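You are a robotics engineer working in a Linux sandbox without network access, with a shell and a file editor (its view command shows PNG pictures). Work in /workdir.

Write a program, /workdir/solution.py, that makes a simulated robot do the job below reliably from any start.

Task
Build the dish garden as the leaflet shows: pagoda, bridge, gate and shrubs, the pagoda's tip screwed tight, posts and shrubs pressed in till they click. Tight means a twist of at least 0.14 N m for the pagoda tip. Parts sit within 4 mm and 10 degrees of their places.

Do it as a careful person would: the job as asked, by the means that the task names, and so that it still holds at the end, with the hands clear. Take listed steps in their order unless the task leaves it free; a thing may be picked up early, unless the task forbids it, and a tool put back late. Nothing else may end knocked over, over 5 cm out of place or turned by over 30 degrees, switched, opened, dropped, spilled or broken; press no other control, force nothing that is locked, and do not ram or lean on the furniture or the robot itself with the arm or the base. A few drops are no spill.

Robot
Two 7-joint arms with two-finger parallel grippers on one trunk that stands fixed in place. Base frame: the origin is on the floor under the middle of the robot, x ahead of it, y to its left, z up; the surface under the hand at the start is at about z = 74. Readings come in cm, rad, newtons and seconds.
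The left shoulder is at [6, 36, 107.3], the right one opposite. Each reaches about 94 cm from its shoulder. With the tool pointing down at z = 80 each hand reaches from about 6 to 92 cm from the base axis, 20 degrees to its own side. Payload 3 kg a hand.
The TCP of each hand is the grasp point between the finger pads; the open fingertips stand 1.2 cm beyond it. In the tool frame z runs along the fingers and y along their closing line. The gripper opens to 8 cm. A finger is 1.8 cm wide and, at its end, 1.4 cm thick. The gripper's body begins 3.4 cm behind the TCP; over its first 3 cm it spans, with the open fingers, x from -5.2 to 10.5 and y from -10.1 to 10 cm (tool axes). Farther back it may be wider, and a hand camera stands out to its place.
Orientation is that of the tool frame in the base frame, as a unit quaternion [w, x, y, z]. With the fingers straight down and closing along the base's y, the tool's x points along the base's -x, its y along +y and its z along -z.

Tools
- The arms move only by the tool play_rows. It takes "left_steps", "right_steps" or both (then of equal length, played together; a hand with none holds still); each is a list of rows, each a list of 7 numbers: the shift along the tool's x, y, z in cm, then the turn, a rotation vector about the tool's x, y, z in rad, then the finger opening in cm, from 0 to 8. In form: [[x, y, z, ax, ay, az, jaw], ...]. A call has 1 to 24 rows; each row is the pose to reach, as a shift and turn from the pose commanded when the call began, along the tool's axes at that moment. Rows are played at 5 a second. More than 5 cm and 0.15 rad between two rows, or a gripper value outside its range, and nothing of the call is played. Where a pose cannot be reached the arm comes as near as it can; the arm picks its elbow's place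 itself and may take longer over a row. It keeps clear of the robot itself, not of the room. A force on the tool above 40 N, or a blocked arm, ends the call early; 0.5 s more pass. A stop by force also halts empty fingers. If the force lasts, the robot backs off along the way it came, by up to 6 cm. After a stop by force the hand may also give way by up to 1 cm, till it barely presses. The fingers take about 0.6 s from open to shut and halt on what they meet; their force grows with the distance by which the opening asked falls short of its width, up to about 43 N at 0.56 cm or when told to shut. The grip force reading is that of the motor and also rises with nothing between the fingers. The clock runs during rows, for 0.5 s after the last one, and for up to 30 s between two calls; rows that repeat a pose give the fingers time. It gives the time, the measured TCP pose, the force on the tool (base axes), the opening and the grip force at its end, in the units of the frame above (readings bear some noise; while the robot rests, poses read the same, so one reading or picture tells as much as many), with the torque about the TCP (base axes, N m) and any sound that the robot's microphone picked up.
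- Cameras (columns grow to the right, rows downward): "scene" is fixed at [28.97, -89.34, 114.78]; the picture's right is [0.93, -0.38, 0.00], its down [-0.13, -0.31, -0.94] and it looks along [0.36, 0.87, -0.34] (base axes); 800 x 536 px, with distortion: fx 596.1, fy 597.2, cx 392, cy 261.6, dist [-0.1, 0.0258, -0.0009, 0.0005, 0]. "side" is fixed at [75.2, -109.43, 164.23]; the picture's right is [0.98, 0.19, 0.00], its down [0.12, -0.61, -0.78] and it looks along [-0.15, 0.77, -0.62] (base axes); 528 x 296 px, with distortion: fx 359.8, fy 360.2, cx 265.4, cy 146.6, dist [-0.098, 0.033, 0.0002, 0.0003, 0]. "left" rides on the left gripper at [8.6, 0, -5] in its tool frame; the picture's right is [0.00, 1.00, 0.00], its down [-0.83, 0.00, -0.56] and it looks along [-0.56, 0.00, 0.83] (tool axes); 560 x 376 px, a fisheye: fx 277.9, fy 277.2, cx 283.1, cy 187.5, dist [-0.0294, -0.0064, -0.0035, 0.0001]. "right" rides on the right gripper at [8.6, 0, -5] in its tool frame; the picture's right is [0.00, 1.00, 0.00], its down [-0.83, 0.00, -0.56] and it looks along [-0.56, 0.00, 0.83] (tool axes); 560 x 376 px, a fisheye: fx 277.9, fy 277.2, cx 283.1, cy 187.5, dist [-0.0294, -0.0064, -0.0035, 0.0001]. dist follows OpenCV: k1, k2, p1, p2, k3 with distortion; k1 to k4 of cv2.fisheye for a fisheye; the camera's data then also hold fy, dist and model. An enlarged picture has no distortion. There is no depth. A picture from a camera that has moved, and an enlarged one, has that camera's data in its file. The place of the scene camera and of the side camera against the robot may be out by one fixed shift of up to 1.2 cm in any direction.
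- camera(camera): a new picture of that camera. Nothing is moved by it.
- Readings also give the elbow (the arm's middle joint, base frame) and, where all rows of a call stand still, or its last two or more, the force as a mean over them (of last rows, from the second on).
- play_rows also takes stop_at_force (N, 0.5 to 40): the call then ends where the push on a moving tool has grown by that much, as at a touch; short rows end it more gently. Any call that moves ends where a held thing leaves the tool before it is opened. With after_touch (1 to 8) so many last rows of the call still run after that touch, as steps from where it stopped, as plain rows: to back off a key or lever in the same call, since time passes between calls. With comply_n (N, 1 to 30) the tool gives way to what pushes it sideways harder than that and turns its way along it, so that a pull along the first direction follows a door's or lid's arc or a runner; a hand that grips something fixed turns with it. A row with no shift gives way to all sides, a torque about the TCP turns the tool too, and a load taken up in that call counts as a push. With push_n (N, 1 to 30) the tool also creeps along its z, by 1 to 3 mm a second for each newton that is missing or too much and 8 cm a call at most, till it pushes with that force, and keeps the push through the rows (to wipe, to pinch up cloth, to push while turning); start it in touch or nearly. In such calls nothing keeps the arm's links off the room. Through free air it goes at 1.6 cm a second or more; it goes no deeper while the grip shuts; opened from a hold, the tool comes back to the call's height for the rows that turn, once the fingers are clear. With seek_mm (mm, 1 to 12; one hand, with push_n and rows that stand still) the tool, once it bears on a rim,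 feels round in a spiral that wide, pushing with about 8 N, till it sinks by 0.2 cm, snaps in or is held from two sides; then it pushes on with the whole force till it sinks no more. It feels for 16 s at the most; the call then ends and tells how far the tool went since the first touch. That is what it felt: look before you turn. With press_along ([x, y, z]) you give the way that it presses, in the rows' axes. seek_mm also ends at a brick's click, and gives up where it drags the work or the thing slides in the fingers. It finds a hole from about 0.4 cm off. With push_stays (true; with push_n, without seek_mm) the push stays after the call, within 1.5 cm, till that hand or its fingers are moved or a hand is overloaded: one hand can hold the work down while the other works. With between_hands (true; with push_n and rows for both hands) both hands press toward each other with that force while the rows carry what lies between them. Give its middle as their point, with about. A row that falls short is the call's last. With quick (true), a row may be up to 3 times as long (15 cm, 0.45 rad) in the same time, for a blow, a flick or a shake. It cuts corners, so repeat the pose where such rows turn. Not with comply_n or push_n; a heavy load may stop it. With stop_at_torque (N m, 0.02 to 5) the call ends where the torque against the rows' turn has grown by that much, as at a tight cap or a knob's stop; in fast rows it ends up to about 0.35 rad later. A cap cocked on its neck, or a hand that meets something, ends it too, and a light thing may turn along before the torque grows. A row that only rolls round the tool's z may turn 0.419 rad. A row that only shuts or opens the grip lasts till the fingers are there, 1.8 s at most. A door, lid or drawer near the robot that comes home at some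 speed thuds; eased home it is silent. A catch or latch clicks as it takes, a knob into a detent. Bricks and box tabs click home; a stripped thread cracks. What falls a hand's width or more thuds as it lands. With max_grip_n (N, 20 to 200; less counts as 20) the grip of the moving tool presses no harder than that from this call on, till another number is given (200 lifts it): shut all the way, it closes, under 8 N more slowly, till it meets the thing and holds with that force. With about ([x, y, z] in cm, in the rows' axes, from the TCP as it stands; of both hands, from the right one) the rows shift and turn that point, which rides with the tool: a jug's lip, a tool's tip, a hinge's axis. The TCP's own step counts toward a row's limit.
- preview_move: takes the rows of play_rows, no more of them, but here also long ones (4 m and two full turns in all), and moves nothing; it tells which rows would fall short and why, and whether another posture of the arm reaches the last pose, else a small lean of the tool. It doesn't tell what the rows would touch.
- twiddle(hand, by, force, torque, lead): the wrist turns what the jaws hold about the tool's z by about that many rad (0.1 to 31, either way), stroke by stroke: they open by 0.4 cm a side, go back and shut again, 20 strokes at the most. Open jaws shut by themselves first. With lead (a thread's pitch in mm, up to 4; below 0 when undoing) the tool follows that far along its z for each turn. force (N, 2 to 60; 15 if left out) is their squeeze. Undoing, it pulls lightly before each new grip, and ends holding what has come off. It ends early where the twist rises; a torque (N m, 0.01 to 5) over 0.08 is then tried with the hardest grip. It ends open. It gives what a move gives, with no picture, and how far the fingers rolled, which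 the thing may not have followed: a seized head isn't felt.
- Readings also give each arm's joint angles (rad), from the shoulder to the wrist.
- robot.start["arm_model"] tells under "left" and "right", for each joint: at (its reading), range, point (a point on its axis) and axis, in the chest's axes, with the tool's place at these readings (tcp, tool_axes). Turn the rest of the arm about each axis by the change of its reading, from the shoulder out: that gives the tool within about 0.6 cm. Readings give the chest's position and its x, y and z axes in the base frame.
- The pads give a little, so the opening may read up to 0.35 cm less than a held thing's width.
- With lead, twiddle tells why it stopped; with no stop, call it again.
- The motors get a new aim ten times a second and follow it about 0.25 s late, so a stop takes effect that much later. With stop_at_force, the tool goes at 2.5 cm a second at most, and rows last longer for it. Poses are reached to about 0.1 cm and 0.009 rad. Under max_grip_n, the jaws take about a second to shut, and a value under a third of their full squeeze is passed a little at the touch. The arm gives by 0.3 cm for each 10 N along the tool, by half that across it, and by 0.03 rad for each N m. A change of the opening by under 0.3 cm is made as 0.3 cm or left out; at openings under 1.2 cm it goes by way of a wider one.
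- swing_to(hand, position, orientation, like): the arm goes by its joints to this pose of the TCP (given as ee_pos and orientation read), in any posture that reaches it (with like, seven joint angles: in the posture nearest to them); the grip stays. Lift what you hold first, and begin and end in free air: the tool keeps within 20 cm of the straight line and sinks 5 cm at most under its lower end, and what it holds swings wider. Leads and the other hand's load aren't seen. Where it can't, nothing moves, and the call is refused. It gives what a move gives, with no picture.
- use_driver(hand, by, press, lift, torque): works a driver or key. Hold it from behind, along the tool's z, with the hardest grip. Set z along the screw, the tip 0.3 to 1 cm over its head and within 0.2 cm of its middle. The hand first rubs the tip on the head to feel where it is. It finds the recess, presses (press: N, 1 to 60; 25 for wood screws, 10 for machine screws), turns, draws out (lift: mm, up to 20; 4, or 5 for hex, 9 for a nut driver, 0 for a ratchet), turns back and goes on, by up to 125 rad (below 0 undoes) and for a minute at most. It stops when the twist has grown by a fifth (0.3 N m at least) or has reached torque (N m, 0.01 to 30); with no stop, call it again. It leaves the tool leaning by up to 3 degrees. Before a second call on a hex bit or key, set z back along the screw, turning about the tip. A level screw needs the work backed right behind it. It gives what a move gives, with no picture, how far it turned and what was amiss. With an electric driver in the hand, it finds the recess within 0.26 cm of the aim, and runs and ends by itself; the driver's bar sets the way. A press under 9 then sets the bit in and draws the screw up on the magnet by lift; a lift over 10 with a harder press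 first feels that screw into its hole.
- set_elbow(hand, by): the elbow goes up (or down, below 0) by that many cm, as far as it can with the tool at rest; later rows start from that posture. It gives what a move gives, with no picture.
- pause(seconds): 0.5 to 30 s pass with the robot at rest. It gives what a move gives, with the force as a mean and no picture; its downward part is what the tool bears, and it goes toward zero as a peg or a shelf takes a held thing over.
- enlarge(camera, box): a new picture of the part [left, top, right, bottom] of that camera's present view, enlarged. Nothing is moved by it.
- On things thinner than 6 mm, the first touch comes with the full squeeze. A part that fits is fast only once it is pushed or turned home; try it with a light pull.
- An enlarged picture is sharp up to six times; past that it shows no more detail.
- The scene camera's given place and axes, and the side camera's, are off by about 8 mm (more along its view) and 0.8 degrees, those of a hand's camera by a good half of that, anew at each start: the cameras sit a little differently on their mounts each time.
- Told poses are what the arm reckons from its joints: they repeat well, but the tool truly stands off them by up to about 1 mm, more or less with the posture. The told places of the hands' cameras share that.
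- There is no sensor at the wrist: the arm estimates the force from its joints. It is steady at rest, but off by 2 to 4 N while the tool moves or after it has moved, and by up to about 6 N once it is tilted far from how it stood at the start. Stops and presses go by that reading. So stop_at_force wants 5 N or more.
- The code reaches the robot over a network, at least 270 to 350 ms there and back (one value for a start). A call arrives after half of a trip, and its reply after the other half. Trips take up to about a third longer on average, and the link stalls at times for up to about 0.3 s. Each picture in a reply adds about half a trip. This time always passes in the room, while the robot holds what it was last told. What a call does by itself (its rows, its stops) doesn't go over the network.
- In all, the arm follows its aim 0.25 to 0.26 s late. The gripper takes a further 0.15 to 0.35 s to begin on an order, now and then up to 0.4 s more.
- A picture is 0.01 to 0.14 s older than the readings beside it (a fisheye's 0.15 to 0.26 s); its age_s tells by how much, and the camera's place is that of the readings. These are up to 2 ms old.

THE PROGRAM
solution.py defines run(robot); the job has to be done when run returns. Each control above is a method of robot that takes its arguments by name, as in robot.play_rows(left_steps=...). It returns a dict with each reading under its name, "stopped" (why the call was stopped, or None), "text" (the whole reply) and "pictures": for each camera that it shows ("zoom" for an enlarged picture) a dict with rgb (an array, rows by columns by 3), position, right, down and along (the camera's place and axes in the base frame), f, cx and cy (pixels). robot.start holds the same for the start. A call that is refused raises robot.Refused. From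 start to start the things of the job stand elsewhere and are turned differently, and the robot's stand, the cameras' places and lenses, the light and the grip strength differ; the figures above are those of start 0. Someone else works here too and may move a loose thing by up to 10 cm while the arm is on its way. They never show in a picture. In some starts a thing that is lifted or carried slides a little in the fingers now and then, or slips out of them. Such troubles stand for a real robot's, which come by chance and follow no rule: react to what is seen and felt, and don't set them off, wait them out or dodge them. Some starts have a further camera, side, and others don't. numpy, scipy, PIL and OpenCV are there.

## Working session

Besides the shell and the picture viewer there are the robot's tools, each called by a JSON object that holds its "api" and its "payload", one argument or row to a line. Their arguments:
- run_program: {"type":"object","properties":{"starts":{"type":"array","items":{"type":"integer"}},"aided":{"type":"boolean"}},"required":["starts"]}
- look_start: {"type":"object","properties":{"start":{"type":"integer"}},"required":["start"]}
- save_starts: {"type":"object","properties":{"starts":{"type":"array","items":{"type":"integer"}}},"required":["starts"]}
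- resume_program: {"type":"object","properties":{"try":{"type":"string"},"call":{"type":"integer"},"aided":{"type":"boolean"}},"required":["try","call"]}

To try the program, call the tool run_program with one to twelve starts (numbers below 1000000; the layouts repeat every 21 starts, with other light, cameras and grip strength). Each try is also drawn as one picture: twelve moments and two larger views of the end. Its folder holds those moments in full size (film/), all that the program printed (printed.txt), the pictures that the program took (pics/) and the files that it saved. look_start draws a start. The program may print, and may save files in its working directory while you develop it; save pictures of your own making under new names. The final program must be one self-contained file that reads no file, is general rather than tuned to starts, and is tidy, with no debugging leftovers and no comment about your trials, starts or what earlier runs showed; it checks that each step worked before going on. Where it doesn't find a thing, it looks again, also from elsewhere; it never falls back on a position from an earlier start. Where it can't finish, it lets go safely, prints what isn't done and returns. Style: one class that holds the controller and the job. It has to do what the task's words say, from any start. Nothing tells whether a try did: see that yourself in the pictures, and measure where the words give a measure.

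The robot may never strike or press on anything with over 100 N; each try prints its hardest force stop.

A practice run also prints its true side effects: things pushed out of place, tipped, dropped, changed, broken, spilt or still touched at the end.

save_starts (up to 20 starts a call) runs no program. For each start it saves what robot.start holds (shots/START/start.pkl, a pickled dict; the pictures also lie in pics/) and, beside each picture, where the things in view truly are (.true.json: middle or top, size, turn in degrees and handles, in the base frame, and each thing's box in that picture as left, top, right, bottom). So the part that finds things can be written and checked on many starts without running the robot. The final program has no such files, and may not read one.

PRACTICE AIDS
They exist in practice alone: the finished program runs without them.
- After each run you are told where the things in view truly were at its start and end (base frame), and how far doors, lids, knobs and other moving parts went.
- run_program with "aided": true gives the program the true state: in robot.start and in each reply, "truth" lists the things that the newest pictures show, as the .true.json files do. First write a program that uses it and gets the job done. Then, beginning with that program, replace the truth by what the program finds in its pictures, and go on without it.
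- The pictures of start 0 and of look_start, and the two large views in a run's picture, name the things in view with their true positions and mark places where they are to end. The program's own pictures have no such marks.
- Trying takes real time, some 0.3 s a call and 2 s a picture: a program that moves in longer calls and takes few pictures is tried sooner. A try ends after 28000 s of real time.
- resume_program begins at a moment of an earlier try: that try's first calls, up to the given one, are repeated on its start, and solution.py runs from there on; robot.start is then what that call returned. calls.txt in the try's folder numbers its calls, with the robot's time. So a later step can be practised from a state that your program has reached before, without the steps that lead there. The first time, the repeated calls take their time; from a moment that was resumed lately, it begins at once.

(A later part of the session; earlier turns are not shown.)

```bash
cd /workdir && cat p7_*.py
```

```text
# -------------------------------------------------------------------------------------- job

class Setback(Exception):
    """Something did not go as planned; the job looks again and plans anew."""


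class Gardener:
    """The controller of both hands, and the job."""

    def __init__(self, robot):
        self.robot, start = robot, robot.start
        chest = frame(start["chest position"], start["chest axes"])
        self.hands = [SimpleNamespace(name=name, side=side, arm=make_arm(start["arm_model"][name], chest), load=None,
                                      firm=True, jaw=start[name + "_gripper_width"]) for name, side in zip(HANDS, (1, -1))]
        self.clicked = False
        self.read(start)
        for hand in self.hands:
            hand.lens = make_view(start["pictures"][hand.name])
            hand.mount, hand.eye, hand.white = inv(hand.T) @ hand.lens.told, np.eye(4), None
        self.dish = self.rack = self.leaflet = None
        self.wall = 55.0
        self.steps = leaflet_steps()
        self.things = [SimpleNamespace(name=step.name, kind=KINDS[step.name], T=None, last=None, fell=False, sure=0.0,
                                       moves=0) for step in self.steps]
        self.surveyed, self.searched, self.shunned = False, False, []

    # ---------------------------------------------------------------------------- controls

    def read(self, reply):
        self.reply = reply
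        self.clicked |= "snap" in str(reply.get("heard"))
        for hand in self.hands:
            w, *xyz = reply[hand.name + "_orientation"]
            hand.T = pose(reply[hand.name + "_ee_pos"], Rotation.from_quat([*xyz, w]).as_rotvec())
            hand.joints = np.array(reply[hand.name + "_joint angles"])
            hand.width = reply[hand.name + "_gripper_width"]
        for hand in self.hands:
            if hand.load:
                hand.load.T = hand.T @ hand.grasp
                if hand.width < 0.25:
                    thing, hand.load = hand.load, None
                    self.lose(thing, "slipped out of the fingers", fell=True)

    def lose(self, thing, why, fell=False):
        thing.last, thing.T, thing.sure = centre(thing.kind, thing.T), None, 0.0
        thing.fell |= fell
        self.searched = False
        raise Setback(f"the {thing.name} {why}")

    def call(self, control, **arguments):
        try:
            return getattr(self.robot, control)(**arguments)
        except self.robot.Refused as refusal:
            raise Setback(f"{control} was refused: {refusal}") from None

    def play(self, hand, poses, jaw=None, **options):
        """Move through the poses. Returns whether the last one was reached."""
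        hand.jaw = hand.jaw if jaw is None else jaw
        for chunk in (poses[i:i + 24] for i in range(0, len(poses), 24)):
            steps = [inv(hand.T) @ T for T in chunk]
            rows = [[*T[:3, 3].tolist(), *rotvec_of(T).tolist(), float(hand.jaw)] for T in steps]
            self.read(self.call("play_rows", **{hand.name + "_steps": rows}, **options))
            if hand.load and "left the tool" in str(self.reply["stopped"]):
                self.play(hand, [hand.T] * 16)
                raise Setback(f"the {hand.load.name} shifted in the fingers")
            if self.reply["stopped"] or gap(hand.T, chunk[-1]) > 0.8 or twist(hand.T, chunk[-1]) > 1.1:
                return False
        return True

    def go(self, hand, T, step=3.5, jaw=None, **options):
        return self.play(hand, line(hand.T, T, step) + [T], jaw, **options)

    def rise(self, hand, by):
        return self.go(hand, moved(hand.T, Z * by), 1.5)

    def back_off(self, hand):
        """Rise till the fingers, at any opening, or the part in them are clear of everything."""
        boxes = boxes_at(hand.grasp, hand.load.kind.boxes) if hand.load else [box(1.8, 11, -3.5, 1.2)]
        lifts = np.arange(4.0, 18.0)
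        room = clearance([moved(hand.T, Z * z) for z in lifts], boxes, self.obstacles(hand.load))
        self.rise(hand, lifts[np.argmax(room > 0.6)])

    def settle(self, hand, T):
        for _ in range(4):
            self.play(hand, line(hand.T, T, 1.0) + [T, T])
            if gap(hand.T, T) < 0.035:
                break

    def set_jaw(self, hand, jaw, **options):
        self.play(hand, [hand.T] * 2, jaw, **options)

    def other(self, hand):
        return self.hands[hand is self.hands[0]]

    # ----------------------------------------------------------------------------- the room

    def fixtures(self):
        pairs = ((DISH, self.dish), (RACK, self.rack), (LEAFLET, self.leaflet))
        return [(kind, T) for kind, T in pairs if T is not None]

    def thing_boxes(self, *skip):
        return [b for thing in self.things if thing.T is not None and all(thing is not s for s in skip)
                for b in boxes_at(thing.T, thing.kind.boxes)]

    def parts_at(self, kind, T):
        return [thing for thing in self.things if thing.kind is kind and thing.T is not None and gap(thing.T, T) < 1]

    def obstacles(self, *skip):
        room = [box(300, 300, TABLE - 20, TABLE), box(300, 10, TABLE, 170, y=self.wall + 5)]
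        return room + [b for kind, T in self.fixtures() for b in boxes_at(T, kind.boxes)] + self.thing_boxes(*skip)

    def arm_boxes(self, hand, T=None):
        """The hand and the forearm as they stand, or as they would at T."""
        joints = [hand.joints] if T is None else natural(hand.arm, [T])[0]
        return (boxes_at(hand.T if T is None else T, body_boxes() + finger_boxes(hand.width))
                + boxes_at(forearm_poses(hand.arm, np.array(joints))[0], FOREARM))

    def floors(self, point, doubt):
        """The levels on which something within doubt of a point may lie."""
        levels = [TABLE]
        for T, half, level in ((self.dish, (15, 10), LAWN), (self.rack, (10.5, 10.2), 1.95)):
            outside = 9.0 if T is None else (np.abs(carry(inv(T), point)[:2]) - half).max()
            levels = [TABLE + level] if outside < -doubt else levels + [TABLE + level] * int(outside < doubt)
        return levels

    def loose(self, name=None):
        return [thing for thing in self.things
                if name in (None, thing.name) and all(step.thing is not thing for step in self.steps)]

    def base(self, step):
        """What the step's part is fitted into: the thing if it is one, its kind and pose, and the part's goal."""
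        if step.name != "railing":
            return None, DISH, self.dish, self.dish @ step.seat
        deck = next(s for s in self.steps if s.name == "deck")
        return deck.thing, deck.thing.kind, deck.thing.T, deck.thing.T @ inv(deck.seat) @ step.seat

    def goal(self, step):
        return self.base(step)[3]

    # ------------------------------------------------------------------------------- moving

    def rate(self, hand, poses, widths, skip, rise):
        """A cost for going down to each tool pose from rise above it; inf where that can't be done."""
        poses, obstacles = np.array(poses), self.obstacles(skip)
        widths = np.broadcast_to(widths, len(poses))
        keys = np.round(np.c_[poses.reshape(-1, 16), widths] * 40).astype(int)
        _, first, back = np.unique(keys, axis=0, return_index=True, return_inverse=True)
        poses, widths = poses[first], widths[first]
        cost = np.where(poses[:, 2, 2] < 0.1, 0.0, np.inf)
        for lift, width in itertools.product((0, rise / 2, rise), np.unique(widths)):
            index = np.flatnonzero(np.isfinite(cost) & (widths == width))
            if len(index):
                lifted = shift(z=lift) @ poses[index]
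                room = np.minimum(clearance(lifted, body_boxes(), obstacles, 1.5) / 1.5,
                                  3 * clearance(lifted, finger_boxes(width + 0.7), obstacles, 0.5))
                cost[index] = np.maximum(cost[index], np.interp(room, (-0.15, 0.1, 1), (8, 0.9, 0), left=np.inf))
        for lift in (0, rise):
            index = np.flatnonzero(np.isfinite(cost))
            if len(index):
                joints, posture = natural(hand.arm, shift(z=lift) @ poses[index])
                room = clearance(forearm_poses(hand.arm, joints), FOREARM, obstacles)
                cost[index] += np.where(room > 0, posture / 2 + np.maximum(0, 1.5 - room) / 3, np.inf)
        for name, T in self.shunned:
            cost += 1.5 * (name == hand.name) * (np.abs((poses - T) * [12, 12, 12, 1]).max((1, 2)) < 2.2)
        return (cost + 0.015 * np.maximum(0, -hand.side * poses[:, 1, 3]))[back.ravel()]

    def find_path(self, hand, start, joints, target, then):
        """The lowest clear way to the target from which the arm can go on through then: (path, joints)."""
        other = self.arm_boxes(self.other(hand))
        obstacles = self.obstacles(hand.load) + [(B, half, margin + 1.5) for B, half, margin in other]
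        boxes = body_boxes() + finger_boxes(hand.width if hand.load else max(hand.jaw, hand.width))
        boxes += boxes_at(hand.grasp, hand.load.kind.boxes) if hand.load else []
        limit = natural(hand.arm, [[target, *then][-1]])[1][0] + 0.7
        ends = clearance([start, target], boxes, obstacles)
        low, top = sorted((start[2, 3], target[2, 3]))
        for z in [low, (low + top) / 2, top] + [top + h for h in (3, 6, 10, 15, 21, 28) if top + h < 116]:
            A, B = (moved(T, Z * max(0, z - T[2, 3])) for T in (start, target))
            for ease in (1, 0.5, 0.25):
                legs = line(start, A, 3), route(hand.arm, A, B, ease), line(B, target, 3)
                path = [T for leg in legs for T in leg]
                dense = [blend(a, b, s) for a, b in zip([start] + path, path) for s in (1 / 3, 2 / 3, 1)]
                aside = np.array([[np.linalg.norm((T - E)[:2, 3]) + twist(T, E) / 10 for E in (start, target)]
                                  for T in dense])
                if (clearance(dense, boxes, obstacles) < (ends - 0.15 + 0.3 * aside).min(1).clip(max=1.5)).any():
                    continue
                postures, cost = follow(hand.arm, joints, path + list(then))
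                if (np.isfinite(cost).all() and cost[-1] < limit
                        and clearance(forearm_poses(hand.arm, postures), FOREARM, obstacles).min() > 0):
                    return path, postures[len(path) - 1]
        return None, None

    def way(self, hand, target, then=()):
        """A clear path to the target, by way of a high spot if need be, or None."""
        path = self.find_path(hand, hand.T, hand.joints, target, then)[0]
        for x, y, z in ((52, 24, 104), (44, 34, 110), (62, 30, 108)):
            if path is None:
                hub = tool_at((x, hand.side * y, z))
                first, joints = self.find_path(hand, hand.T, hand.joints, hub, ())
                second = first and self.find_path(hand, hub, joints, target, then)[0]
                path = second and first + second
        return path

    def withdraw(self, hand):
        """Take a hand back to its own side, if there is a way."""
        self.play(hand, self.way(hand, tool_at((42, hand.side * 40, 110))) or [])

    def travel(self, hand, target, then=(), jaw=None):
        if gap(hand.T, target) < 0.5 and twist(hand.T, target) < 1 and jaw in (None, hand.jaw):
            return
        hand.jaw = hand.jaw if jaw is None else jaw
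        path, other = self.way(hand, target, then), self.other(hand)
        if path is None and not other.load:
            self.withdraw(other)
            path = self.way(hand, target, then)
        if path is None:
            self.unwind(hand)
            path = self.way(hand, target, then)
        if path is None or not self.play(hand, path + [target]):
            self.shunned += [(hand.name, T) for T in [target, *then[-1:]]]
            raise Setback(f"the {hand.name} hand did not get to its place")

    def unwind(self, hand):
        """Bring the arm back into its usual posture, high over its own side of the table."""
        self.rise(hand, max(0.1, 104 - hand.T[2, 3]))
        hub = tool_at((50, hand.side * 28, 108))
        *xyz, w = Rotation.from_matrix(hub[:3, :3]).as_quat().tolist()
        self.read(self.call("swing_to", hand=hand.name, position=hub[:3, 3].tolist(), orientation=[w, *xyz],
                            like=natural(hand.arm, [hub])[0][0].tolist()))

    def aimed(self, hand, point, spin, tilt, distance):
        """The tool pose from which the hand's camera looks at a point."""
        T = tool_at((0, 0, 0), spin, tilt)
        return moved(T, point - carry(T @ hand.mount, Z * distance))

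    def park(self, hand, work, kind, T):
        """Take the hand out of the way of the other's work poses, to where it best adds to that one's view of a part at T."""
        other, focus = self.other(hand), T[:3, 3] - Z
        busy = [self.arm_boxes(other, P) for P in work]
        spots = [hand.T] + [self.aimed(hand, focus, hand.side * spin, tilt, distance) for spin in range(-140, 61, 20)
                            for tilt in (8, 30) for distance in (30, 40, 52)]
        joints, posture = natural(hand.arm, spots)
        obstacles = sum(busy, self.obstacles(other.load))
        room = np.minimum(clearance(spots, body_boxes() + finger_boxes(0), obstacles, 6),
                          clearance(forearm_poses(hand.arm, joints), FOREARM, obstacles, 6))
        cost = np.where(room > 2, (6 - room) / 4 + posture / 3, np.inf)
        solids = [box_solid(*b) for b in self.thing_boxes(*self.parts_at(kind, T), other.load) + busy[-1]]
        known = np.diag(np.repeat([16, 130], 3)) + insight(altered(other.lens, T=work[-1] @ other.mount, screens=solids),
                                                           kind.shape, T)
        for k in np.flatnonzero(np.isfinite(cost)):
            eye = spots[k] @ hand.mount
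            doubt = np.diag(np.linalg.inv(known + insight(altered(hand.lens, T=eye, screens=solids), kind.shape, T)))
            cost[k] += (12 * np.sqrt(doubt @ [1, 1, 0.3, 4, 4, 0]) + 3 * (angle(focus - eye[:3, 3], eye[:3, 2]) > 20)
                        + 0.25 * (k > 0) + 0.01 * max(0, 15 - hand.side * spots[k][1, 3]))
        hand.jaw = 0.0
        for k in np.argsort(cost)[:5]:
            path = k and np.isfinite(cost[k]) and self.way(hand, spots[k])
            if (k == 0 and np.isfinite(cost[0])) or (path and self.play(hand, path + [spots[k]])):
                return
        self.withdraw(hand)

    def make_room(self, hand, T):
        """Withdraw the other hand if it is in the way of this one's pose T."""
        if clearance([np.eye(4)], self.arm_boxes(hand, T), self.arm_boxes(self.other(hand)), 7)[0] < 5:
            self.withdraw(self.other(hand))

    def watch(self, hand, point, spin, tilt, distance):
        """Point the hand's camera at a point, if the arm can. Returns whether it did."""
        T = self.aimed(hand, point, spin, tilt, distance)
        if self.rate(hand, [T], 0.0, None, 2)[0] > 4:
            return False
        self.make_room(hand, T)
< truncated lines 272-597 >
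..."is no longer where it was")
        P = nearest_alike(kind, thing.T, planned @ inv(grip.pose)) @ grip.pose
        if gap(P, planned) > 0.3 and self.rate(hand, [P], grip.width, thing, 5)[0] > 4:
            raise Setback(f"the {thing.name} needs another grip")
        self.go(hand, moved(P, Z * 4), jaw=self.opening(P, grip.width, thing))
        arrived = self.go(hand, P, 0.3, stop_at_force=7) or self.go(hand, P, 0.3, stop_at_force=8)
        if (arrived or gap(hand.T, P) < 0.3) and self.close_on(hand, thing, grip):
            self.back_off(hand)
            self.measure_held(hand, [self.zoom(hand, centre(kind, thing.T), kind.radius + 1, thing)])
        else:
            self.back_off(hand)
            self.shunned.append((hand.name, planned))
            self.lose(thing, "was not caught", fell=True)

    def close_on(self, hand, thing, grip):
        """Shut the jaws on a part. Returns whether they hold it as meant; if not, they open again."""
        jaw, slack = hand.jaw, 0.9 if thing.kind.leafy else 0.3
        self.set_jaw(hand, 0.0, max_grip_n=thing.kind.squeeze)
        if hand.width < 0.3 or (grip.firm and abs(hand.width - grip.width) > slack):
            self.set_jaw(hand, jaw)
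            return False
        hand.load, hand.firm, hand.grasp = thing, grip.firm, inv(hand.T) @ thing.T
        hand.grasp = shift(y=-(hand.grasp @ grip.pose)[1, 3]) @ hand.grasp
        return True

    def hand_over(self, giver, P, take):
        taker, thing, back = self.other(giver), giver.load, shift(z=-7)
        self.travel(giver, P, line(P, P @ back))
        P = thing.T @ take.pose
        self.travel(taker, P @ back, line(P @ back, P), take.width + 1.2)
        point, radius = centre(thing.kind, thing.T), thing.kind.radius + 1
        self.measure_held(giver, [self.zoom(hand, point, radius, thing) for hand in self.hands])
        P = thing.T @ take.pose
        self.go(taker, P @ shift(z=-5))
        arrived = self.go(taker, P, 0.3, stop_at_force=7) or self.go(taker, P, 0.3, stop_at_force=8)
        if not (arrived and self.close_on(taker, thing, take)):
            self.go(taker, taker.T @ back, 1.5)
            self.shunned.append((giver.name, giver.T))
            raise Setback(f"the {thing.name} was not handed over")
        giver.load, thing.moves = None, thing.moves + 1
        self.set_jaw(giver, giver.width + 1.0)
        self.go(giver, giver.T @ back, 1.0)
        self.measure_held(taker, [self.zoom(taker, point, radius, thing)])

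    def release(self, hand):
        thing, hand.load = hand.load, None
        self.set_jaw(hand, self.opening(hand.T, hand.width, thing))
        self.back_off(hand)

    def lay_down(self, hand, P):
        thing, above = hand.load, moved(P, Z * 4)
        self.travel(hand, above, line(above, P))
        self.go(hand, moved(P, Z * 0.8), 0.5, stop_at_force=5)
        self.go(hand, moved(P, -Z * 0.3), 0.08, stop_at_force=5)
        self.release(hand)
        thing.T = moved(thing.T, Z * (TABLE - lowest(thing.kind, thing.T)))
        thing.moves += 1
        if not self.confirm(hand, thing):
            self.lose(thing, "did not stay as it was put down", fell=True)

    def line_up(self, hand, step, aside):
        """Bring the held part just over the mouth of its seat, or aside of it. Returns the tool pose that seats it."""
        thing = hand.load
        for _ in range(3):
            if not self.measure_held(hand, self.close_views(hand, step, thing, thing.T)):
                hand.firm = False
                raise Setback(f"the {thing.name} does not show clearly in the fingers")
            P = nearest_alike(thing.kind, self.goal(step) @ shift(*aside), thing.T) @ inv(hand.grasp)
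            off = np.linalg.norm((P - hand.T)[:2, 3]) + twist(P, hand.T) / 15
            if off > 1 and not np.isfinite(self.rate(hand, [P], hand.width, thing, step.entry + 1.5)[0]):
                raise Setback(f"the {thing.name} has turned in the fingers")
            self.settle(hand, moved(P, Z * (step.entry + 0.5)))
            if off < 0.4:
                break
        return P

    def lower(self, hand, P, entry):
        """Go down to P, slowly at the mouth and at the end, till the way is barred. Returns the height left.

        The force reading is rough, so a stop counts only if it comes twice at one height.
        """
        heights = np.r_[np.arange(entry + 0.4, max(entry - 2.0, 0.6), -0.12), np.arange(entry - 2.0, 0.6, -0.4),
                        np.arange(0.6, -0.75, -0.08)]
        left = np.inf
        for force in (5, 5.5, 6, 7, 8, 8, 9, 9):
            rows = [moved(P, Z * h) for h in heights if P[2, 3] + h < hand.T[2, 3]]
            free = self.play(hand, rows, stop_at_force=force)
            left, before = hand.T[2, 3] - P[2, 3], left
            if free or before - left < 0.15:
                break
        return left

    def seek(self, hand, P):
        """Feel round for the way in. Returns the height left."""
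        self.play(hand, [hand.T] * 3, push_n=8, seek_mm=2.5, press_along=(-hand.T[2, :3]).tolist())
        return hand.T[2, 3] - P[2, 3]

    def press(self, hand):
        """Push straight down, harder each time, till there is a click. The arm gives more along the tool than across."""
        for depth in (0.45, 0.68, 0.9, 1.1, 1.3):
            if self.clicked:
                break
            give = -depth * (Z + hand.T[2, 2] * hand.T[:3, 2])
            ramp = np.r_[np.linspace(0.2, 1, 11), 1, 1, 1, 0.7, 0.35, 0, 0]
            self.play(hand, [moved(hand.T, give * share) for share in ramp], stop_at_force=37)
        return self.clicked

    def seat(self, hand, step, P):
        """Put the held part into its place. A long part would turn in the fingers if it felt its way in."""
        thing, above = hand.load, moved(P, Z * (step.entry + 1.5))
        self.travel(hand, above, line(above, P))
        self.park(self.other(hand), [P, above], thing.kind, thing.T)
        long = thing.kind.turns == 2
        for count, aside in enumerate(((0, 0), (0, 0), (0.14, 0), (-0.14, 0), (0, 0.09), (0, -0.09))):
            P, self.clicked = self.line_up(hand, step, aside), False
            left, home = self.lower(hand, P, step.entry), step.entry / 2 if long else 0.55
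            if left > max(home, 0 if count else step.entry - 2.2) and (count > 4 or not long):
                left = self.seek(hand, P)
                left = self.lower(hand, P, step.entry) if home < left < step.entry - 2.2 else left
            if -0.5 < left < home:
                step.clicked = step.clicks and self.press(hand)
                step.thing, step.hand = thing, hand
                self.release(hand)
                return
            self.rise(hand, step.entry + 1.0 - left)
        self.shunned.append((hand.name, P))
        raise Setback(f"the {thing.name} does not go in")

    def inspect(self, hand, step, thing):
        """The pose in which the cameras show a part on or just over its seat, or None."""
        kind = thing.kind
        views, goal = self.close_views(hand, step, thing, self.goal(step)), self.goal(step)
        tipped = [goal @ shift(x) @ turn(Y, a * np.sign(x)) @ shift(-x) for x in (-2.3, 2.3) for a in (7, 15)]
        T = best_fit(views, kind.shape, [goal] + tipped * (kind.turns == 2), (0.3, 0.3, 0.3, 4, 4, 4), 0.3)
        if max(filled(view, kind, T) for view in views) > 0.2 and evidence(views, kind.shape, T) > 0.16:
            return T
        return goal if step.clicked and min(filled(view, kind, goal) for view in views) > 0.7 else None

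    def sits(self, step, T):
        kind, goal = KINDS[step.name], self.goal(step)
        off = centre(kind, T) - centre(kind, goal)
        return np.linalg.norm(off[:2]) < 0.35 and -0.5 < off[2] < 0.3 and twist(T, nearest_alike(kind, goal, T)) < 7

    def check(self, hand, step):
        """Look, from other sides if need be, whether the step's part sits; one that does not is loose again."""
        thing, seen = step.thing, None
        for spin in (None, 0, -70, 50):
            point = centre(thing.kind, self.goal(step))
            if spin is not None:
                if not any(self.watch(hand, point, hand.side * spin, 15, distance) for distance in (22, 28, 34)):
                    continue
                self.park(self.other(hand), [hand.T], thing.kind, self.goal(step))
            T = self.inspect(hand, step, thing)
            if T is not None and self.sits(step, T):
                thing.T = T if step.name == "deck" else self.goal(step)
                return
            seen = seen if T is None else T
        step.thing = None
        if seen is None:
            self.lose(thing, "is not in its place", fell=True)
        thing.T = seen
        raise Setback(f"the {thing.name} does not sit well")

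    def reach_down(self, thing, height, jaw):
        """Bring the better hand straight over a seated part. Returns it and the tool pose at that height on the part."""
        spins = [tool_at(carry(thing.T, Z * height), spin) for spin in range(-90, 91, 15)]
        costs = {hand.name: ndimage.maximum_filter1d(self.rate(hand, spins, jaw, thing, 4), 5) for hand in self.hands}
        hand = min(self.hands, key=lambda h: costs[h.name].min())
        P = spins[costs[hand.name].argmin()]
        self.park(self.other(hand), [P, moved(P, Z * 4)], thing.kind, thing.T)
        self.travel(hand, moved(P, Z * 4), line(moved(P, Z * 4), P), jaw)
        return hand, P

    def push_home(self, step):
        """Press a part that stands in its socket from above, with shut fingers."""
        hand, P = self.reach_down(step.thing, step.thing.kind.hull[:, 2].max() + 1.2, 0.0)
        self.settle(hand, moved(P, Z * 2))
        self.clicked = False
        self.lower(hand, P, 1.5)
        step.clicked = self.press(hand)
        self.back_off(hand)
        return hand

    def tighten(self, step):
        """Take the tip from straight above and screw it down."""
        thing = step.thing
        hand, P = self.reach_down(thing, 1.4, 4.5)
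        view = self.zoom(hand, centre(thing.kind, thing.T), 4, thing)
        T, share = fit([view], thing.kind.shape, thing.T, (0.3, 0.3, 0.02, 3, 3, 1), 0.3)
        P = moved(P, (T - thing.T)[:3, 3] * (share > 0.5))
        self.settle(hand, moved(P, Z * 2))
        self.go(hand, P, 0.2, stop_at_force=6)
        for _ in range(4):
            self.read(self.call("twiddle", hand=hand.name, by=25, force=15, torque=0.19, lead=1.0))
            tight = "rose to the torque" in self.reply["text"]
            if tight:
                break
        self.set_jaw(hand, 4.5)
        self.back_off(hand)
        if not tight:
            raise Setback("the tip does not get tight")
        return hand

    # ------------------------------------------------------------------------------ the job

    def review(self):
        """Have the bridge looked at again: it only lies in its place, and a jolt can lift it."""
        for step in self.steps:
            step.done &= step.name not in ("deck", "railing")

    def recover(self, step):
        """Look for the missing parts; one that was lost right over its seat may have dropped into it."""
        goal = self.goal(step)
        for thing in self.loose(step.name):
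            if thing.T is None and thing.last is not None and np.linalg.norm((thing.last - goal[:3, 3])[:2]) < 1.5:
                if not step.tried_seat:
                    step.thing, step.hand, step.tried_seat, thing.T = thing, self.hands[int(goal[1, 3] < 0)], True, goal
                    return
        self.find_parts()
        self.searched = True

    def finish(self, step):
        """Make sure that a part sits, and make it fast if it is to be."""
        self.check(step.hand, step)
        if step.name == "tip":
            self.check(self.tighten(step), step)
        for _ in range(2):
            if step.clicks and not step.clicked:
                self.check(self.push_home(step), step)
        step.done = True
        if step.clicks and all(other.done for other in self.steps if other.clicks):
            self.review()

    def advance(self, step):
        """One more move toward the end of a step."""
        held = [hand.load for hand in self.hands if hand.load]
        if not self.surveyed:
            return self.survey()
        if step.thing:
            return self.finish(step)
        if held and held[0].name != step.name:
            return self.put_down()
        if not held and not (self.searched and any(thing.T is not None for thing in self.loose(step.name))):
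            self.recover(step)
            if step.thing:
                return
        things = held or [thing for thing in self.loose(step.name) if thing.T is not None]
        plans = [(self.plan(thing, step), thing) for thing in things]
        plan, thing = min(plans, key=lambda p: p[0].cost, default=(None, None))
        if plan is None or not np.isfinite(plan.cost):
            self.surveyed = bool(plans)
            raise Setback(f"the {step.name} can't be " + ("reached" if plans else "found"))
        hand, lift = plan.hand, Z * (step.entry + 1.5)
        work = [moved(thing.T @ plan.grip.pose, Z * z) for z in (0, 6)] * (not held) + [plan.T]
        if plan.then == "seat":
            self.park(self.other(hand), work + [moved(plan.T, lift)], thing.kind, moved(self.goal(step), lift))
        for T in work * (plan.then != "seat"):
            self.make_room(hand, T)
        if not held:
            self.pick(hand, thing, plan.grip)
        elif plan.then == "seat":
            self.seat(hand, step, plan.T)
        elif plan.then == "rest":
            self.lay_down(hand, plan.T)
        else:
            self.hand_over(hand, plan.T, plan.take)

    def put_down(self):
        """Lay whatever is held on a free spot of the table."""
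        for hand in self.hands:
            if hand.load:
                step = next(step for step in self.steps if step.name == hand.load.name)
                plans = self.plan_rest(hand.load, step, *self.starts(hand.load)[0])
                self.lay_down(hand, min(plans, key=lambda plan: plan.cost).T)

    def clear_hands(self):
        self.put_down()
        for hand in self.hands:
            self.withdraw(hand)

    def attempt(self, action, *arguments):
        try:
            action(*arguments)
            return True
        except Setback as setback:
            print(f"Trying again: {setback}.")
            return False

    def build(self):
        while (step := next((step for step in self.steps if not step.done), None)) and step.tries < 30:
            step.tries += 1
            self.attempt(self.advance, step)
        any(self.attempt(self.clear_hands) for _ in range(3))
        left = [step.name if not step.done else f"the click of a {step.name}" for step in self.steps
                if not step.done or step.clicks > step.clicked]
        print("Not done: " + ", ".join(left) if left else "The dish garden is built.")


def run(robot):
    Gardener(robot).build()
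```

```bash
cd /workdir && sed -n 266,600p p7_job.py
```

```text
    def watch(self, hand, point, spin, tilt, distance):
        """Point the hand's camera at a point, if the arm can. Returns whether it did."""
        T = self.aimed(hand, point, spin, tilt, distance)
        if self.rate(hand, [T], 0.0, None, 2)[0] > 4:
            return False
        self.make_room(hand, T)
        self.travel(hand, T, jaw=0.0)
        return True

    # ------------------------------------------------------------------------------ looking

    def view_of(self, hand, picture, skip):
        """A picture with the solids that hide parts of it: the hands and all known things but skip."""
        boxes = boxes_at(hand.T, finger_boxes(hand.width + 0.2) + body_boxes()[:1]) + self.arm_boxes(self.other(hand))
        view = make_view(picture, hand.eye, hand.white, hand.name)
        view.screens = screens_in(view, boxes + self.thing_boxes(*skip))
        return view

    def photo(self, hand, *skip):
        return self.view_of(hand, self.call("camera", camera=hand.name)["pictures"][hand.name], skip)

    def zoom(self, hand, point, radius, *skip):
        """An enlarged view of what lies within radius of the point."""
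        lens = hand.lens
        lens.T = hand.T @ hand.mount @ hand.eye
        size = np.array(lens.rgb.shape[1::-1])
        half = np.clip(lens.fx * radius / np.linalg.norm(point - lens.T[:3, 3]), size[0] / 12, size[1] / 2 - 2)
        middle = np.clip(project(lens, point)[0], half + 1, size - half - 1)
        reply = self.call("enlarge", camera=hand.name, box=[int(v) for v in (*(middle - half), *(middle + half))])
        return self.view_of(hand, reply["pictures"]["zoom"], skip)

    def close_up(self, hand, point, radius, *skip):
        """An enlarged view in which the dish, the rack and the leaflet hide things too."""
        view = self.zoom(hand, point, radius, *skip)
        view.screens += screens_in(view, [b for kind, T in self.fixtures() for b in boxes_at(T, kind.boxes)])
        return view

    def lookouts(self):
        """Poses from which the hand cameras see the table; the first four see all of it."""
        spots = ((56, 18, 108, 0, -10), (68, 38, 106, 0, 0), (44, 36, 104, 0, -20), (76, 22, 108, 50, -15),
                 (62, 34, 104, -70, 0), (78, 42, 104, -35, 0))
        return [(hand, tool_at((x, hand.side * y, z), hand.side * spin, tilt))
                for x, y, z, spin, tilt in spots for hand in self.hands]

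    def lookouts_near(self, point):
        """Poses from which the hand cameras see what lies round a point, from up to three sides."""
        spots = []
        for spin, tilt in ((0, -20), (-80, -10), (70, -10)):
            options = [(hand, self.aimed(hand, np.r_[point[:2], TABLE], hand.side * (spin + more), tilt, distance))
                       for hand in self.hands for more in (0, -25) for distance in (33, 40)]
            costs = [self.rate(hand, [T], 0.0, None, 2)[0] for hand, T in options]
            spots += [options[np.argmin(costs)]] if min(costs) < 4 else []
        return spots

    def look_out(self, hand, T):
        self.make_room(hand, T)
        self.travel(hand, T, jaw=0.0)
        view = self.photo(hand, *self.doubtful())
        if hand.white is None:
            view.white = hand.white = table_colour(view)
        view.chart = colour_map(view)
        return view

    def find_fixtures(self, views):
        self.wall = find_wall(views)
        self.rack = find_board(views, RACK, "wood", 1.95, self.wall - 1)
        self.leaflet = find_leaflet(views, self.dish)

    def survey(self):
        """Find the dish, the rack, the leaflet and the wall, and calibrate the cameras on the dish."""
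        views, dish = [], None
        for count, (hand, T) in enumerate(self.lookouts(), 1):
            views.append(self.look_out(hand, T))
            dish = find_board(views, DISH, "lawn", LAWN, self.wall) if count >= 4 else None
            if dish is not None:
                self.move_dish(dish)
                self.find_fixtures(views)
                if self.rack is not None and self.leaflet is not None:
                    break
        if dish is None:
            raise Setback("the dish is nowhere to be seen")
        self.calibrate_cameras()
        for view in views:
            view.T = view.told @ self.hands[HANDS.index(view.name)].eye
            view.chart = colour_map(view)
        self.find_fixtures(views)
        if self.rack is not None:
            self.find_rack_parts()
        self.surveyed = True

    def calibrate_cameras(self):
        middle, views = carry(self.dish, Z * LAWN), []
        for hand in self.hands:
            for spin, tilt, distance in ((0, -20, 31), (50, -20, 32), (-85, -10, 33), (-30, 15, 44)):
                if any(self.watch(hand, middle, hand.side * spin, tilt, distance + more) for more in (0, 4, 8)):
                    views.append(self.zoom(hand, middle, 17))
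        sightings = [sight_dish(view, self.dish) for view in views]
        clear = [(view, T) for view, (T, share) in zip(views, sightings) if share > 0.85]
        if any(sum(view.name == hand.name for view, _ in clear) < 2 for hand in self.hands):
            raise Setback("the dish does not show clearly")
        dish, eyes = calibrate(*zip(*clear), DISH.shape, self.dish)
        self.move_dish(dish)
        for hand, eye in zip(self.hands, eyes):
            hand.eye = eye

    def confirm(self, hand, thing):
        """Measure a resting part anew with one camera. Returns whether it is still about there."""
        kind, point = thing.kind, centre(thing.kind, thing.T)
        view = self.close_up(hand, point, kind.radius + 1.5, thing)
        merit, T = refine(view, kind, thing.T, 0.7)
        if merit < 0.8:
            merit, T = max((merit, T), identify(view, project(view, point)[0], kind, self.floors, True, 0.4),
                           key=lambda found: found[0])
        there = merit > (0.35 if np.linalg.norm(centre(kind, T) - point) < 0.7 else 0.6)
        if there:
            thing.T, thing.sure = unrolled(kind, T), merit
        return there

    def find_parts(self):
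        """Look round till every part is found; a doubtful find may give way to a better one."""
        near = [spot for thing in self.doubtful() if thing.last is not None for spot in self.lookouts_near(thing.last)]
        for count, (hand, T) in enumerate(near + self.lookouts()):
            if all(thing.T is not None and count >= 4 for thing in self.doubtful()):
                return
            view = self.look_out(hand, T)
            view.screens += screens_in(view, boxes_at(self.leaflet, LEAFLET.boxes)) if self.leaflet is not None else []
            view.chart = colour_map(view)
            ground, eye = view.chart.ground, view.T[:3, 3]
            within = on_table(ground, self.wall + 1) & (np.linalg.norm(ground - eye, axis=2) < 1.45 * (eye[2] - TABLE))
            for colour in ("crimson", "leaf", "red", "wood", "dark", "brass"):
                for uv in blobs(view, colour, 2.0, 110, within):
                    self.examine(hand, view, uv, colour)
        for thing in self.doubtful():
            thing.fell = True

    def doubtful(self):
        return [thing for thing in self.loose() if thing.T is None or thing.sure <= thing.kind.proof]

    def examine(self, hand, view, uv, colour):
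        """Take a close look at a patch of colour, and note the missing part that it turns out to be."""
        wanted = [thing for thing in self.doubtful() if thing.kind.colour == colour]
        point = on_level(view, uv, TABLE + 1.5)
        known = screens_in(view, self.thing_boxes(*self.doubtful()))
        if not wanted or hidden(view.T[:3, 3], point[None], known, -0.3)[0]:
            return
        point = on_level(view, uv, self.floors(point, 0.0)[0] + 1.5)
        close = self.close_up(hand, point, 2.5 + max(thing.kind.radius for thing in wanted), *self.doubtful())
        fell = any(thing.fell for thing in wanted)
        merit, T, kind = max(((*identify(close, project(close, point)[0], kind, self.floors, fell), kind)
                              for name, kind in KINDS.items() if any(thing.name == name for thing in wanted)),
                             key=lambda found: found[0])
        if merit > kind.proof - 0.25:
            here = [thing for thing in wanted if thing.T is not None
                    and np.linalg.norm(centre(thing.kind, thing.T) - centre(kind, T)) < 2.5]
            if all(thing.sure < merit for thing in here):
                for thing in here:
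                    thing.T = None
                thing = min((t for t in wanted if t.kind is kind), key=lambda t: t.sure * (t.T is not None))
                if thing.T is None or thing.sure < merit:
                    thing.T, thing.sure = unrolled(kind, T), merit
        for thing in wanted:
            if thing.T is None and thing.kind is kind and thing.sure < merit:
                thing.last, thing.sure = centre(kind, T), merit

    def find_rack_parts(self):
        """Look at the rack's holders for the parts that are not yet known."""
        hand, middle = self.hands[int(self.rack[1, 3] < 0)], carry(self.rack, Z * 4)
        if any(self.watch(hand, middle, spin, 5, 36) for spin in (0, 20, -20)):
            for name, place in RACK_PLACES:
                twins, T = self.loose(name), self.rack @ place
                missing = [thing for thing in twins if thing.T is None]
                if missing and all(thing.T is None or gap(thing.T, T) > 1.5 for thing in twins):
                    missing[0].T = T
                    missing[0].T = missing[0].T if self.confirm(hand, missing[0]) else None

    def move_dish(self, T):
        for step in self.steps:
            if step.thing:
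                step.thing.T = T @ inv(self.dish) @ step.thing.T
        self.dish = T

    def close_views(self, hand, step, thing, T):
        """Both hands' views of a part at T over its place, each aligned on what the part goes into."""
        base, kind, _, goal = self.base(step)
        point = centre(thing.kind, T)
        reach = (point[2] - min(goal[2, 3], TABLE + LAWN + 3)) / 2
        views = [self.zoom(hand, point, thing.kind.radius + 3, thing, base),
                 self.zoom(self.other(hand), point - Z * reach, reach + thing.kind.radius + 2, thing, base)]
        covered = [altered(view, screens=view.screens + screens_in(view, boxes_at(T, thing.kind.boxes))) for view in views]
        if base is None:
            self.move_dish(fit(covered, kind.shape, self.dish, (0.1, 0.1, 0.005, 0.01, 0.01, 0.2), 0.3)[0])
        B, aligned = self.base(step)[2], []
        for view, same in zip(views, covered):
            seen = fit([same], kind.shape, B, (0.15, 0.15, 0.15, 0.1, 0.1, 0.3), 0.2)[0]
            view.screens += [place_solid(B, planes) for planes in kind.shape.solids]
            view.screens += [box_solid(*box(300, 300, TABLE, TABLE + LAWN - 0.2))]
            if evidence([same], kind.shape, seen) > (0.2 if base else 0.1):
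                view.T = B @ inv(seen) @ view.T
                aligned.append(view)
        if not aligned:
            self.surveyed = base is not None
            self.review()
            raise Setback(f"the place for the {thing.name} does not show where it was")
        return views if aligned[0] is views[1] else aligned

    def measure_held(self, hand, views):
        """Update how the part sits in the fingers. Returns whether the views show it."""
        kind, T, axes = hand.load.kind, hand.load.T, hand.T[:3, :3]
        sway = 5 if kind.round else 0.4 if hand.firm else 8
        near = [moved(T, axes @ by) for by in 0.25 * np.array([0 * X, X, -X, Z, -Z])]
        slid = [moved(hand.T @ turn(Y, a) @ hand.grasp, -Z * down) for a in (0, 8, -8, 17, -17, 27, -27, 38, -38)
                for down in (0, 0.5, 1.1, -1, -2)]
        if kind.round:
            slid += [pose(hand.T[:3, 3], T[:3, :3] @ np.radians([a, b, 0])) @ pose(-hand.T[:3, 3]) @ T
                     for a, b in itertools.product(range(-24, 25, 8), repeat=2)]
        found = best_fit(views, kind.shape, near, (0.2, 0.12, 0.2, sway, 4, sway), 0.3, axes)
        if evidence(views, kind.shape, found) < 0.3:
            far = best_fit(views, kind.shape, slid, (0.25, 0.12, 0.25, sway, 5, sway), 0.3, axes)
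            if evidence(views, kind.shape, far) > max(0.25, evidence(views, kind.shape, found) + 0.1):
                found = far
        shown = evidence(views, kind.shape, found) > 0.12
        if shown:
            hand.load.T = nearest_alike(kind, found, T) if kind.round else found
            hand.grasp = inv(hand.T) @ hand.load.T
        return shown

    # ----------------------------------------------------------------------------- planning

    def seatings(self, hand, thing, step, grips):
        """For each grip, the cost of seating the part with it and the goal pose that is best for it."""
        goals = alike(thing.kind, self.goal(step))
        poses = [Q @ grip.pose for grip in grips for Q in goals]
        widths = np.repeat([grip.width for grip in grips], len(goals))
        cost = self.rate(hand, poses, widths, thing, step.entry + 1.5).reshape(len(grips), -1)
        return np.where([grip.firm for grip in grips], cost.min(1), np.inf), [goals[k] for k in cost.argmin(1)]

    def free_spots(self, thing, count):
        spots = np.array([shift(x, y, TABLE) for x in range(38, 80, 3) for y in range(-45, 46, 3)])
        room = clearance(spots, [box(0, 0, 2, 2)], self.obstacles(thing)[1:], 13)
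        between = (thing.T[:2, 3] + self.dish[:2, 3]) / 2
        score = np.where(room > thing.kind.radius + 1.5,
                         0.6 * room - 0.1 * np.linalg.norm(spots[:, :2, 3] - between, axis=1), -np.inf)
        chosen = []
        for k in np.argsort(-score):
            if np.isfinite(score[k]) and len(chosen) < count and all(gap(spots[k], S) > 9 for S in chosen):
                chosen.append(spots[k])
        return chosen

    def resting_places(self, thing, step):
        """Places on the table for a change of grip, each with the cost of finishing the step from there."""
        rest = resting(thing.kind, thing.kind.rests[0])
        places = [S @ turn(Z, yaw) for S in self.free_spots(thing, 8) for yaw in range(0, 360, 30)]
        grips, onward = firm_grips(thing.kind, rest, 0.0), np.full(len(places), 12.0)
        for hand in self.hands:
            cost = self.seatings(hand, thing, step, grips)[0] + [grip.cost for grip in grips]
            for k in np.argsort(cost)[:6]:
                if np.isfinite(cost[k]) and places:
                    poses = [S @ rest @ grips[k].pose for S in places]
                    onward = np.minimum(onward, cost[k] + self.rate(hand, poses, grips[k].width, thing, 5))
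        return places, onward

    def plan_seat(self, thing, step, hand, grips, cost):
        onward, goals = self.seatings(hand, thing, step, grips)
        k = np.argmin(cost + onward)
        yield SimpleNamespace(cost=cost[k] + onward[k], hand=hand, grip=grips[k], then="seat", T=goals[k] @ grips[k].pose)

    def plan_rest(self, thing, step, hand, grips, cost):
        places, onward = self.resting_places(thing, step)
        for k in np.argsort(cost)[:10] if places else ():
            poses, tidy = set_down_poses(thing.kind, grips[k])
            for P in poses:
                total = (2 + thing.moves + cost[k] + (onward if tidy else 12 + onward / 10)
                         + self.rate(hand, [S @ P for S in places], grips[k].width, thing, 5))
                yield SimpleNamespace(cost=total.min(), hand=hand, grip=grips[k], then="rest", T=places[total.argmin()] @ P)

    def plan_hand_over(self, thing, step, hand, grips, cost):
        taker, takes, pairs = self.other(hand), firm_grips(thing.kind, UPRIGHT, -9.0), []
        onward = np.minimum(self.seatings(taker, thing, step, takes)[0], 5) + [take.cost for take in takes]
        poses, widths = np.array([take.pose for take in takes]), np.array([take.width for take in takes])
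        for grip, start in zip(grips, cost):
            own = boxes_at(grip.pose, body_boxes() + finger_boxes(grip.width) + finger_boxes(grip.width + 1))
            for width in np.unique(widths) if grip.firm else ():
                index = np.flatnonzero(widths == width)
                room = np.minimum(clearance(poses[index], body_boxes(), own, 3) / 3,
                                  2 * clearance(poses[index], finger_boxes(width) + finger_boxes(width + 1.2), own, 0.5))
                pairs += [(start + onward[k] + 3 * (1 - r), grip, takes[k]) for k, r in zip(index, room) if r > 0.2]
        spots = [(x, y, z) for x, y, z in ((46, 0, 92), (52, 0, 100), (44, 0, 104))]
        for start, grip, take in sorted(pairs, key=lambda pair: pair[0])[:8]:
            places = meeting_poses(*(grip.pose, take.pose)[::hand.side], spots)
            total = 3 + thing.moves + start + sum(self.rate(h, [T @ g.pose for T in places], g.width, thing, 2)
                                                  for h, g in ((hand, grip), (taker, take)))
            yield SimpleNamespace(cost=total.min(), hand=hand, grip=grip, then="hand over", take=take,
                                  T=places[total.argmin()] @ grip.pose)

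    def starts(self, thing):
        """For each hand that holds or can take the part: the hand, its grips and their costs."""
        for hand in self.hands:
            if hand.load is thing:
                return [(hand, [SimpleNamespace(pose=inv(hand.grasp), width=hand.width, firm=hand.firm)], np.zeros(1))]
        floor, starts = lowest(thing.kind, thing.T), []
        grips = rough_grips(thing.kind, thing.T, floor)
        grips += firm_grips(thing.kind, thing.T, floor) if thing.sure > 0.5 or not thing.kind.leafy else []
        for hand in self.hands if grips else ():
            cost = self.rate(hand, [thing.T @ g.pose for g in grips], [g.width for g in grips], thing, 5)
            index = np.flatnonzero(np.isfinite(cost))
            if len(index):
                starts.append((hand, [grips[k] for k in index], np.array([cost[k] + grips[k].cost for k in index])))
        return starts

    def plan(self, thing, step):
        """The best way on with a part: how to hold it, and whether to seat it, lay it down or hand it over next."""
        starts, best = self.starts(thing), SimpleNamespace(cost=np.inf)
        for planner, least in ((self.plan_seat, 0), (self.plan_rest, 2.5), (self.plan_hand_over, 6)):
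            for start in starts if best.cost > least else ():
                best = min([best, *planner(thing, step, *start)], key=lambda plan: plan.cost)
        return best

    # ----------------------------------------------------------------------------- handling

    def opening(self, T, width, thing):
        """How far the jaws can open round a part at the tool pose T."""
        obstacles = self.obstacles(thing)[1:]
        return min(8.0, next((width + more for more in (2.0, 1.5, 1.1)
                              if clearance([T], finger_boxes(width + more), obstacles)[0] > 0.1), width + 0.7))

    def pick(self, hand, thing, grip):
        kind, planned = thing.kind, thing.T @ grip.pose
        jaw = self.opening(planned, grip.width, thing)
        above = moved(planned, Z * 5)
        self.travel(hand, above, line(above, planned), jaw)
        if not self.confirm(hand, thing):
            self.lose(thing, "is no longer where it was")
        P = nearest_alike(kind, thing.T, planned @ inv(grip.pose)) @ grip.pose
        if gap(P, planned) > 0.3 and self.rate(hand, [P], grip.width, thing, 5)[0] > 4:
            raise Setback(f"the {thing.name} needs another grip")
```

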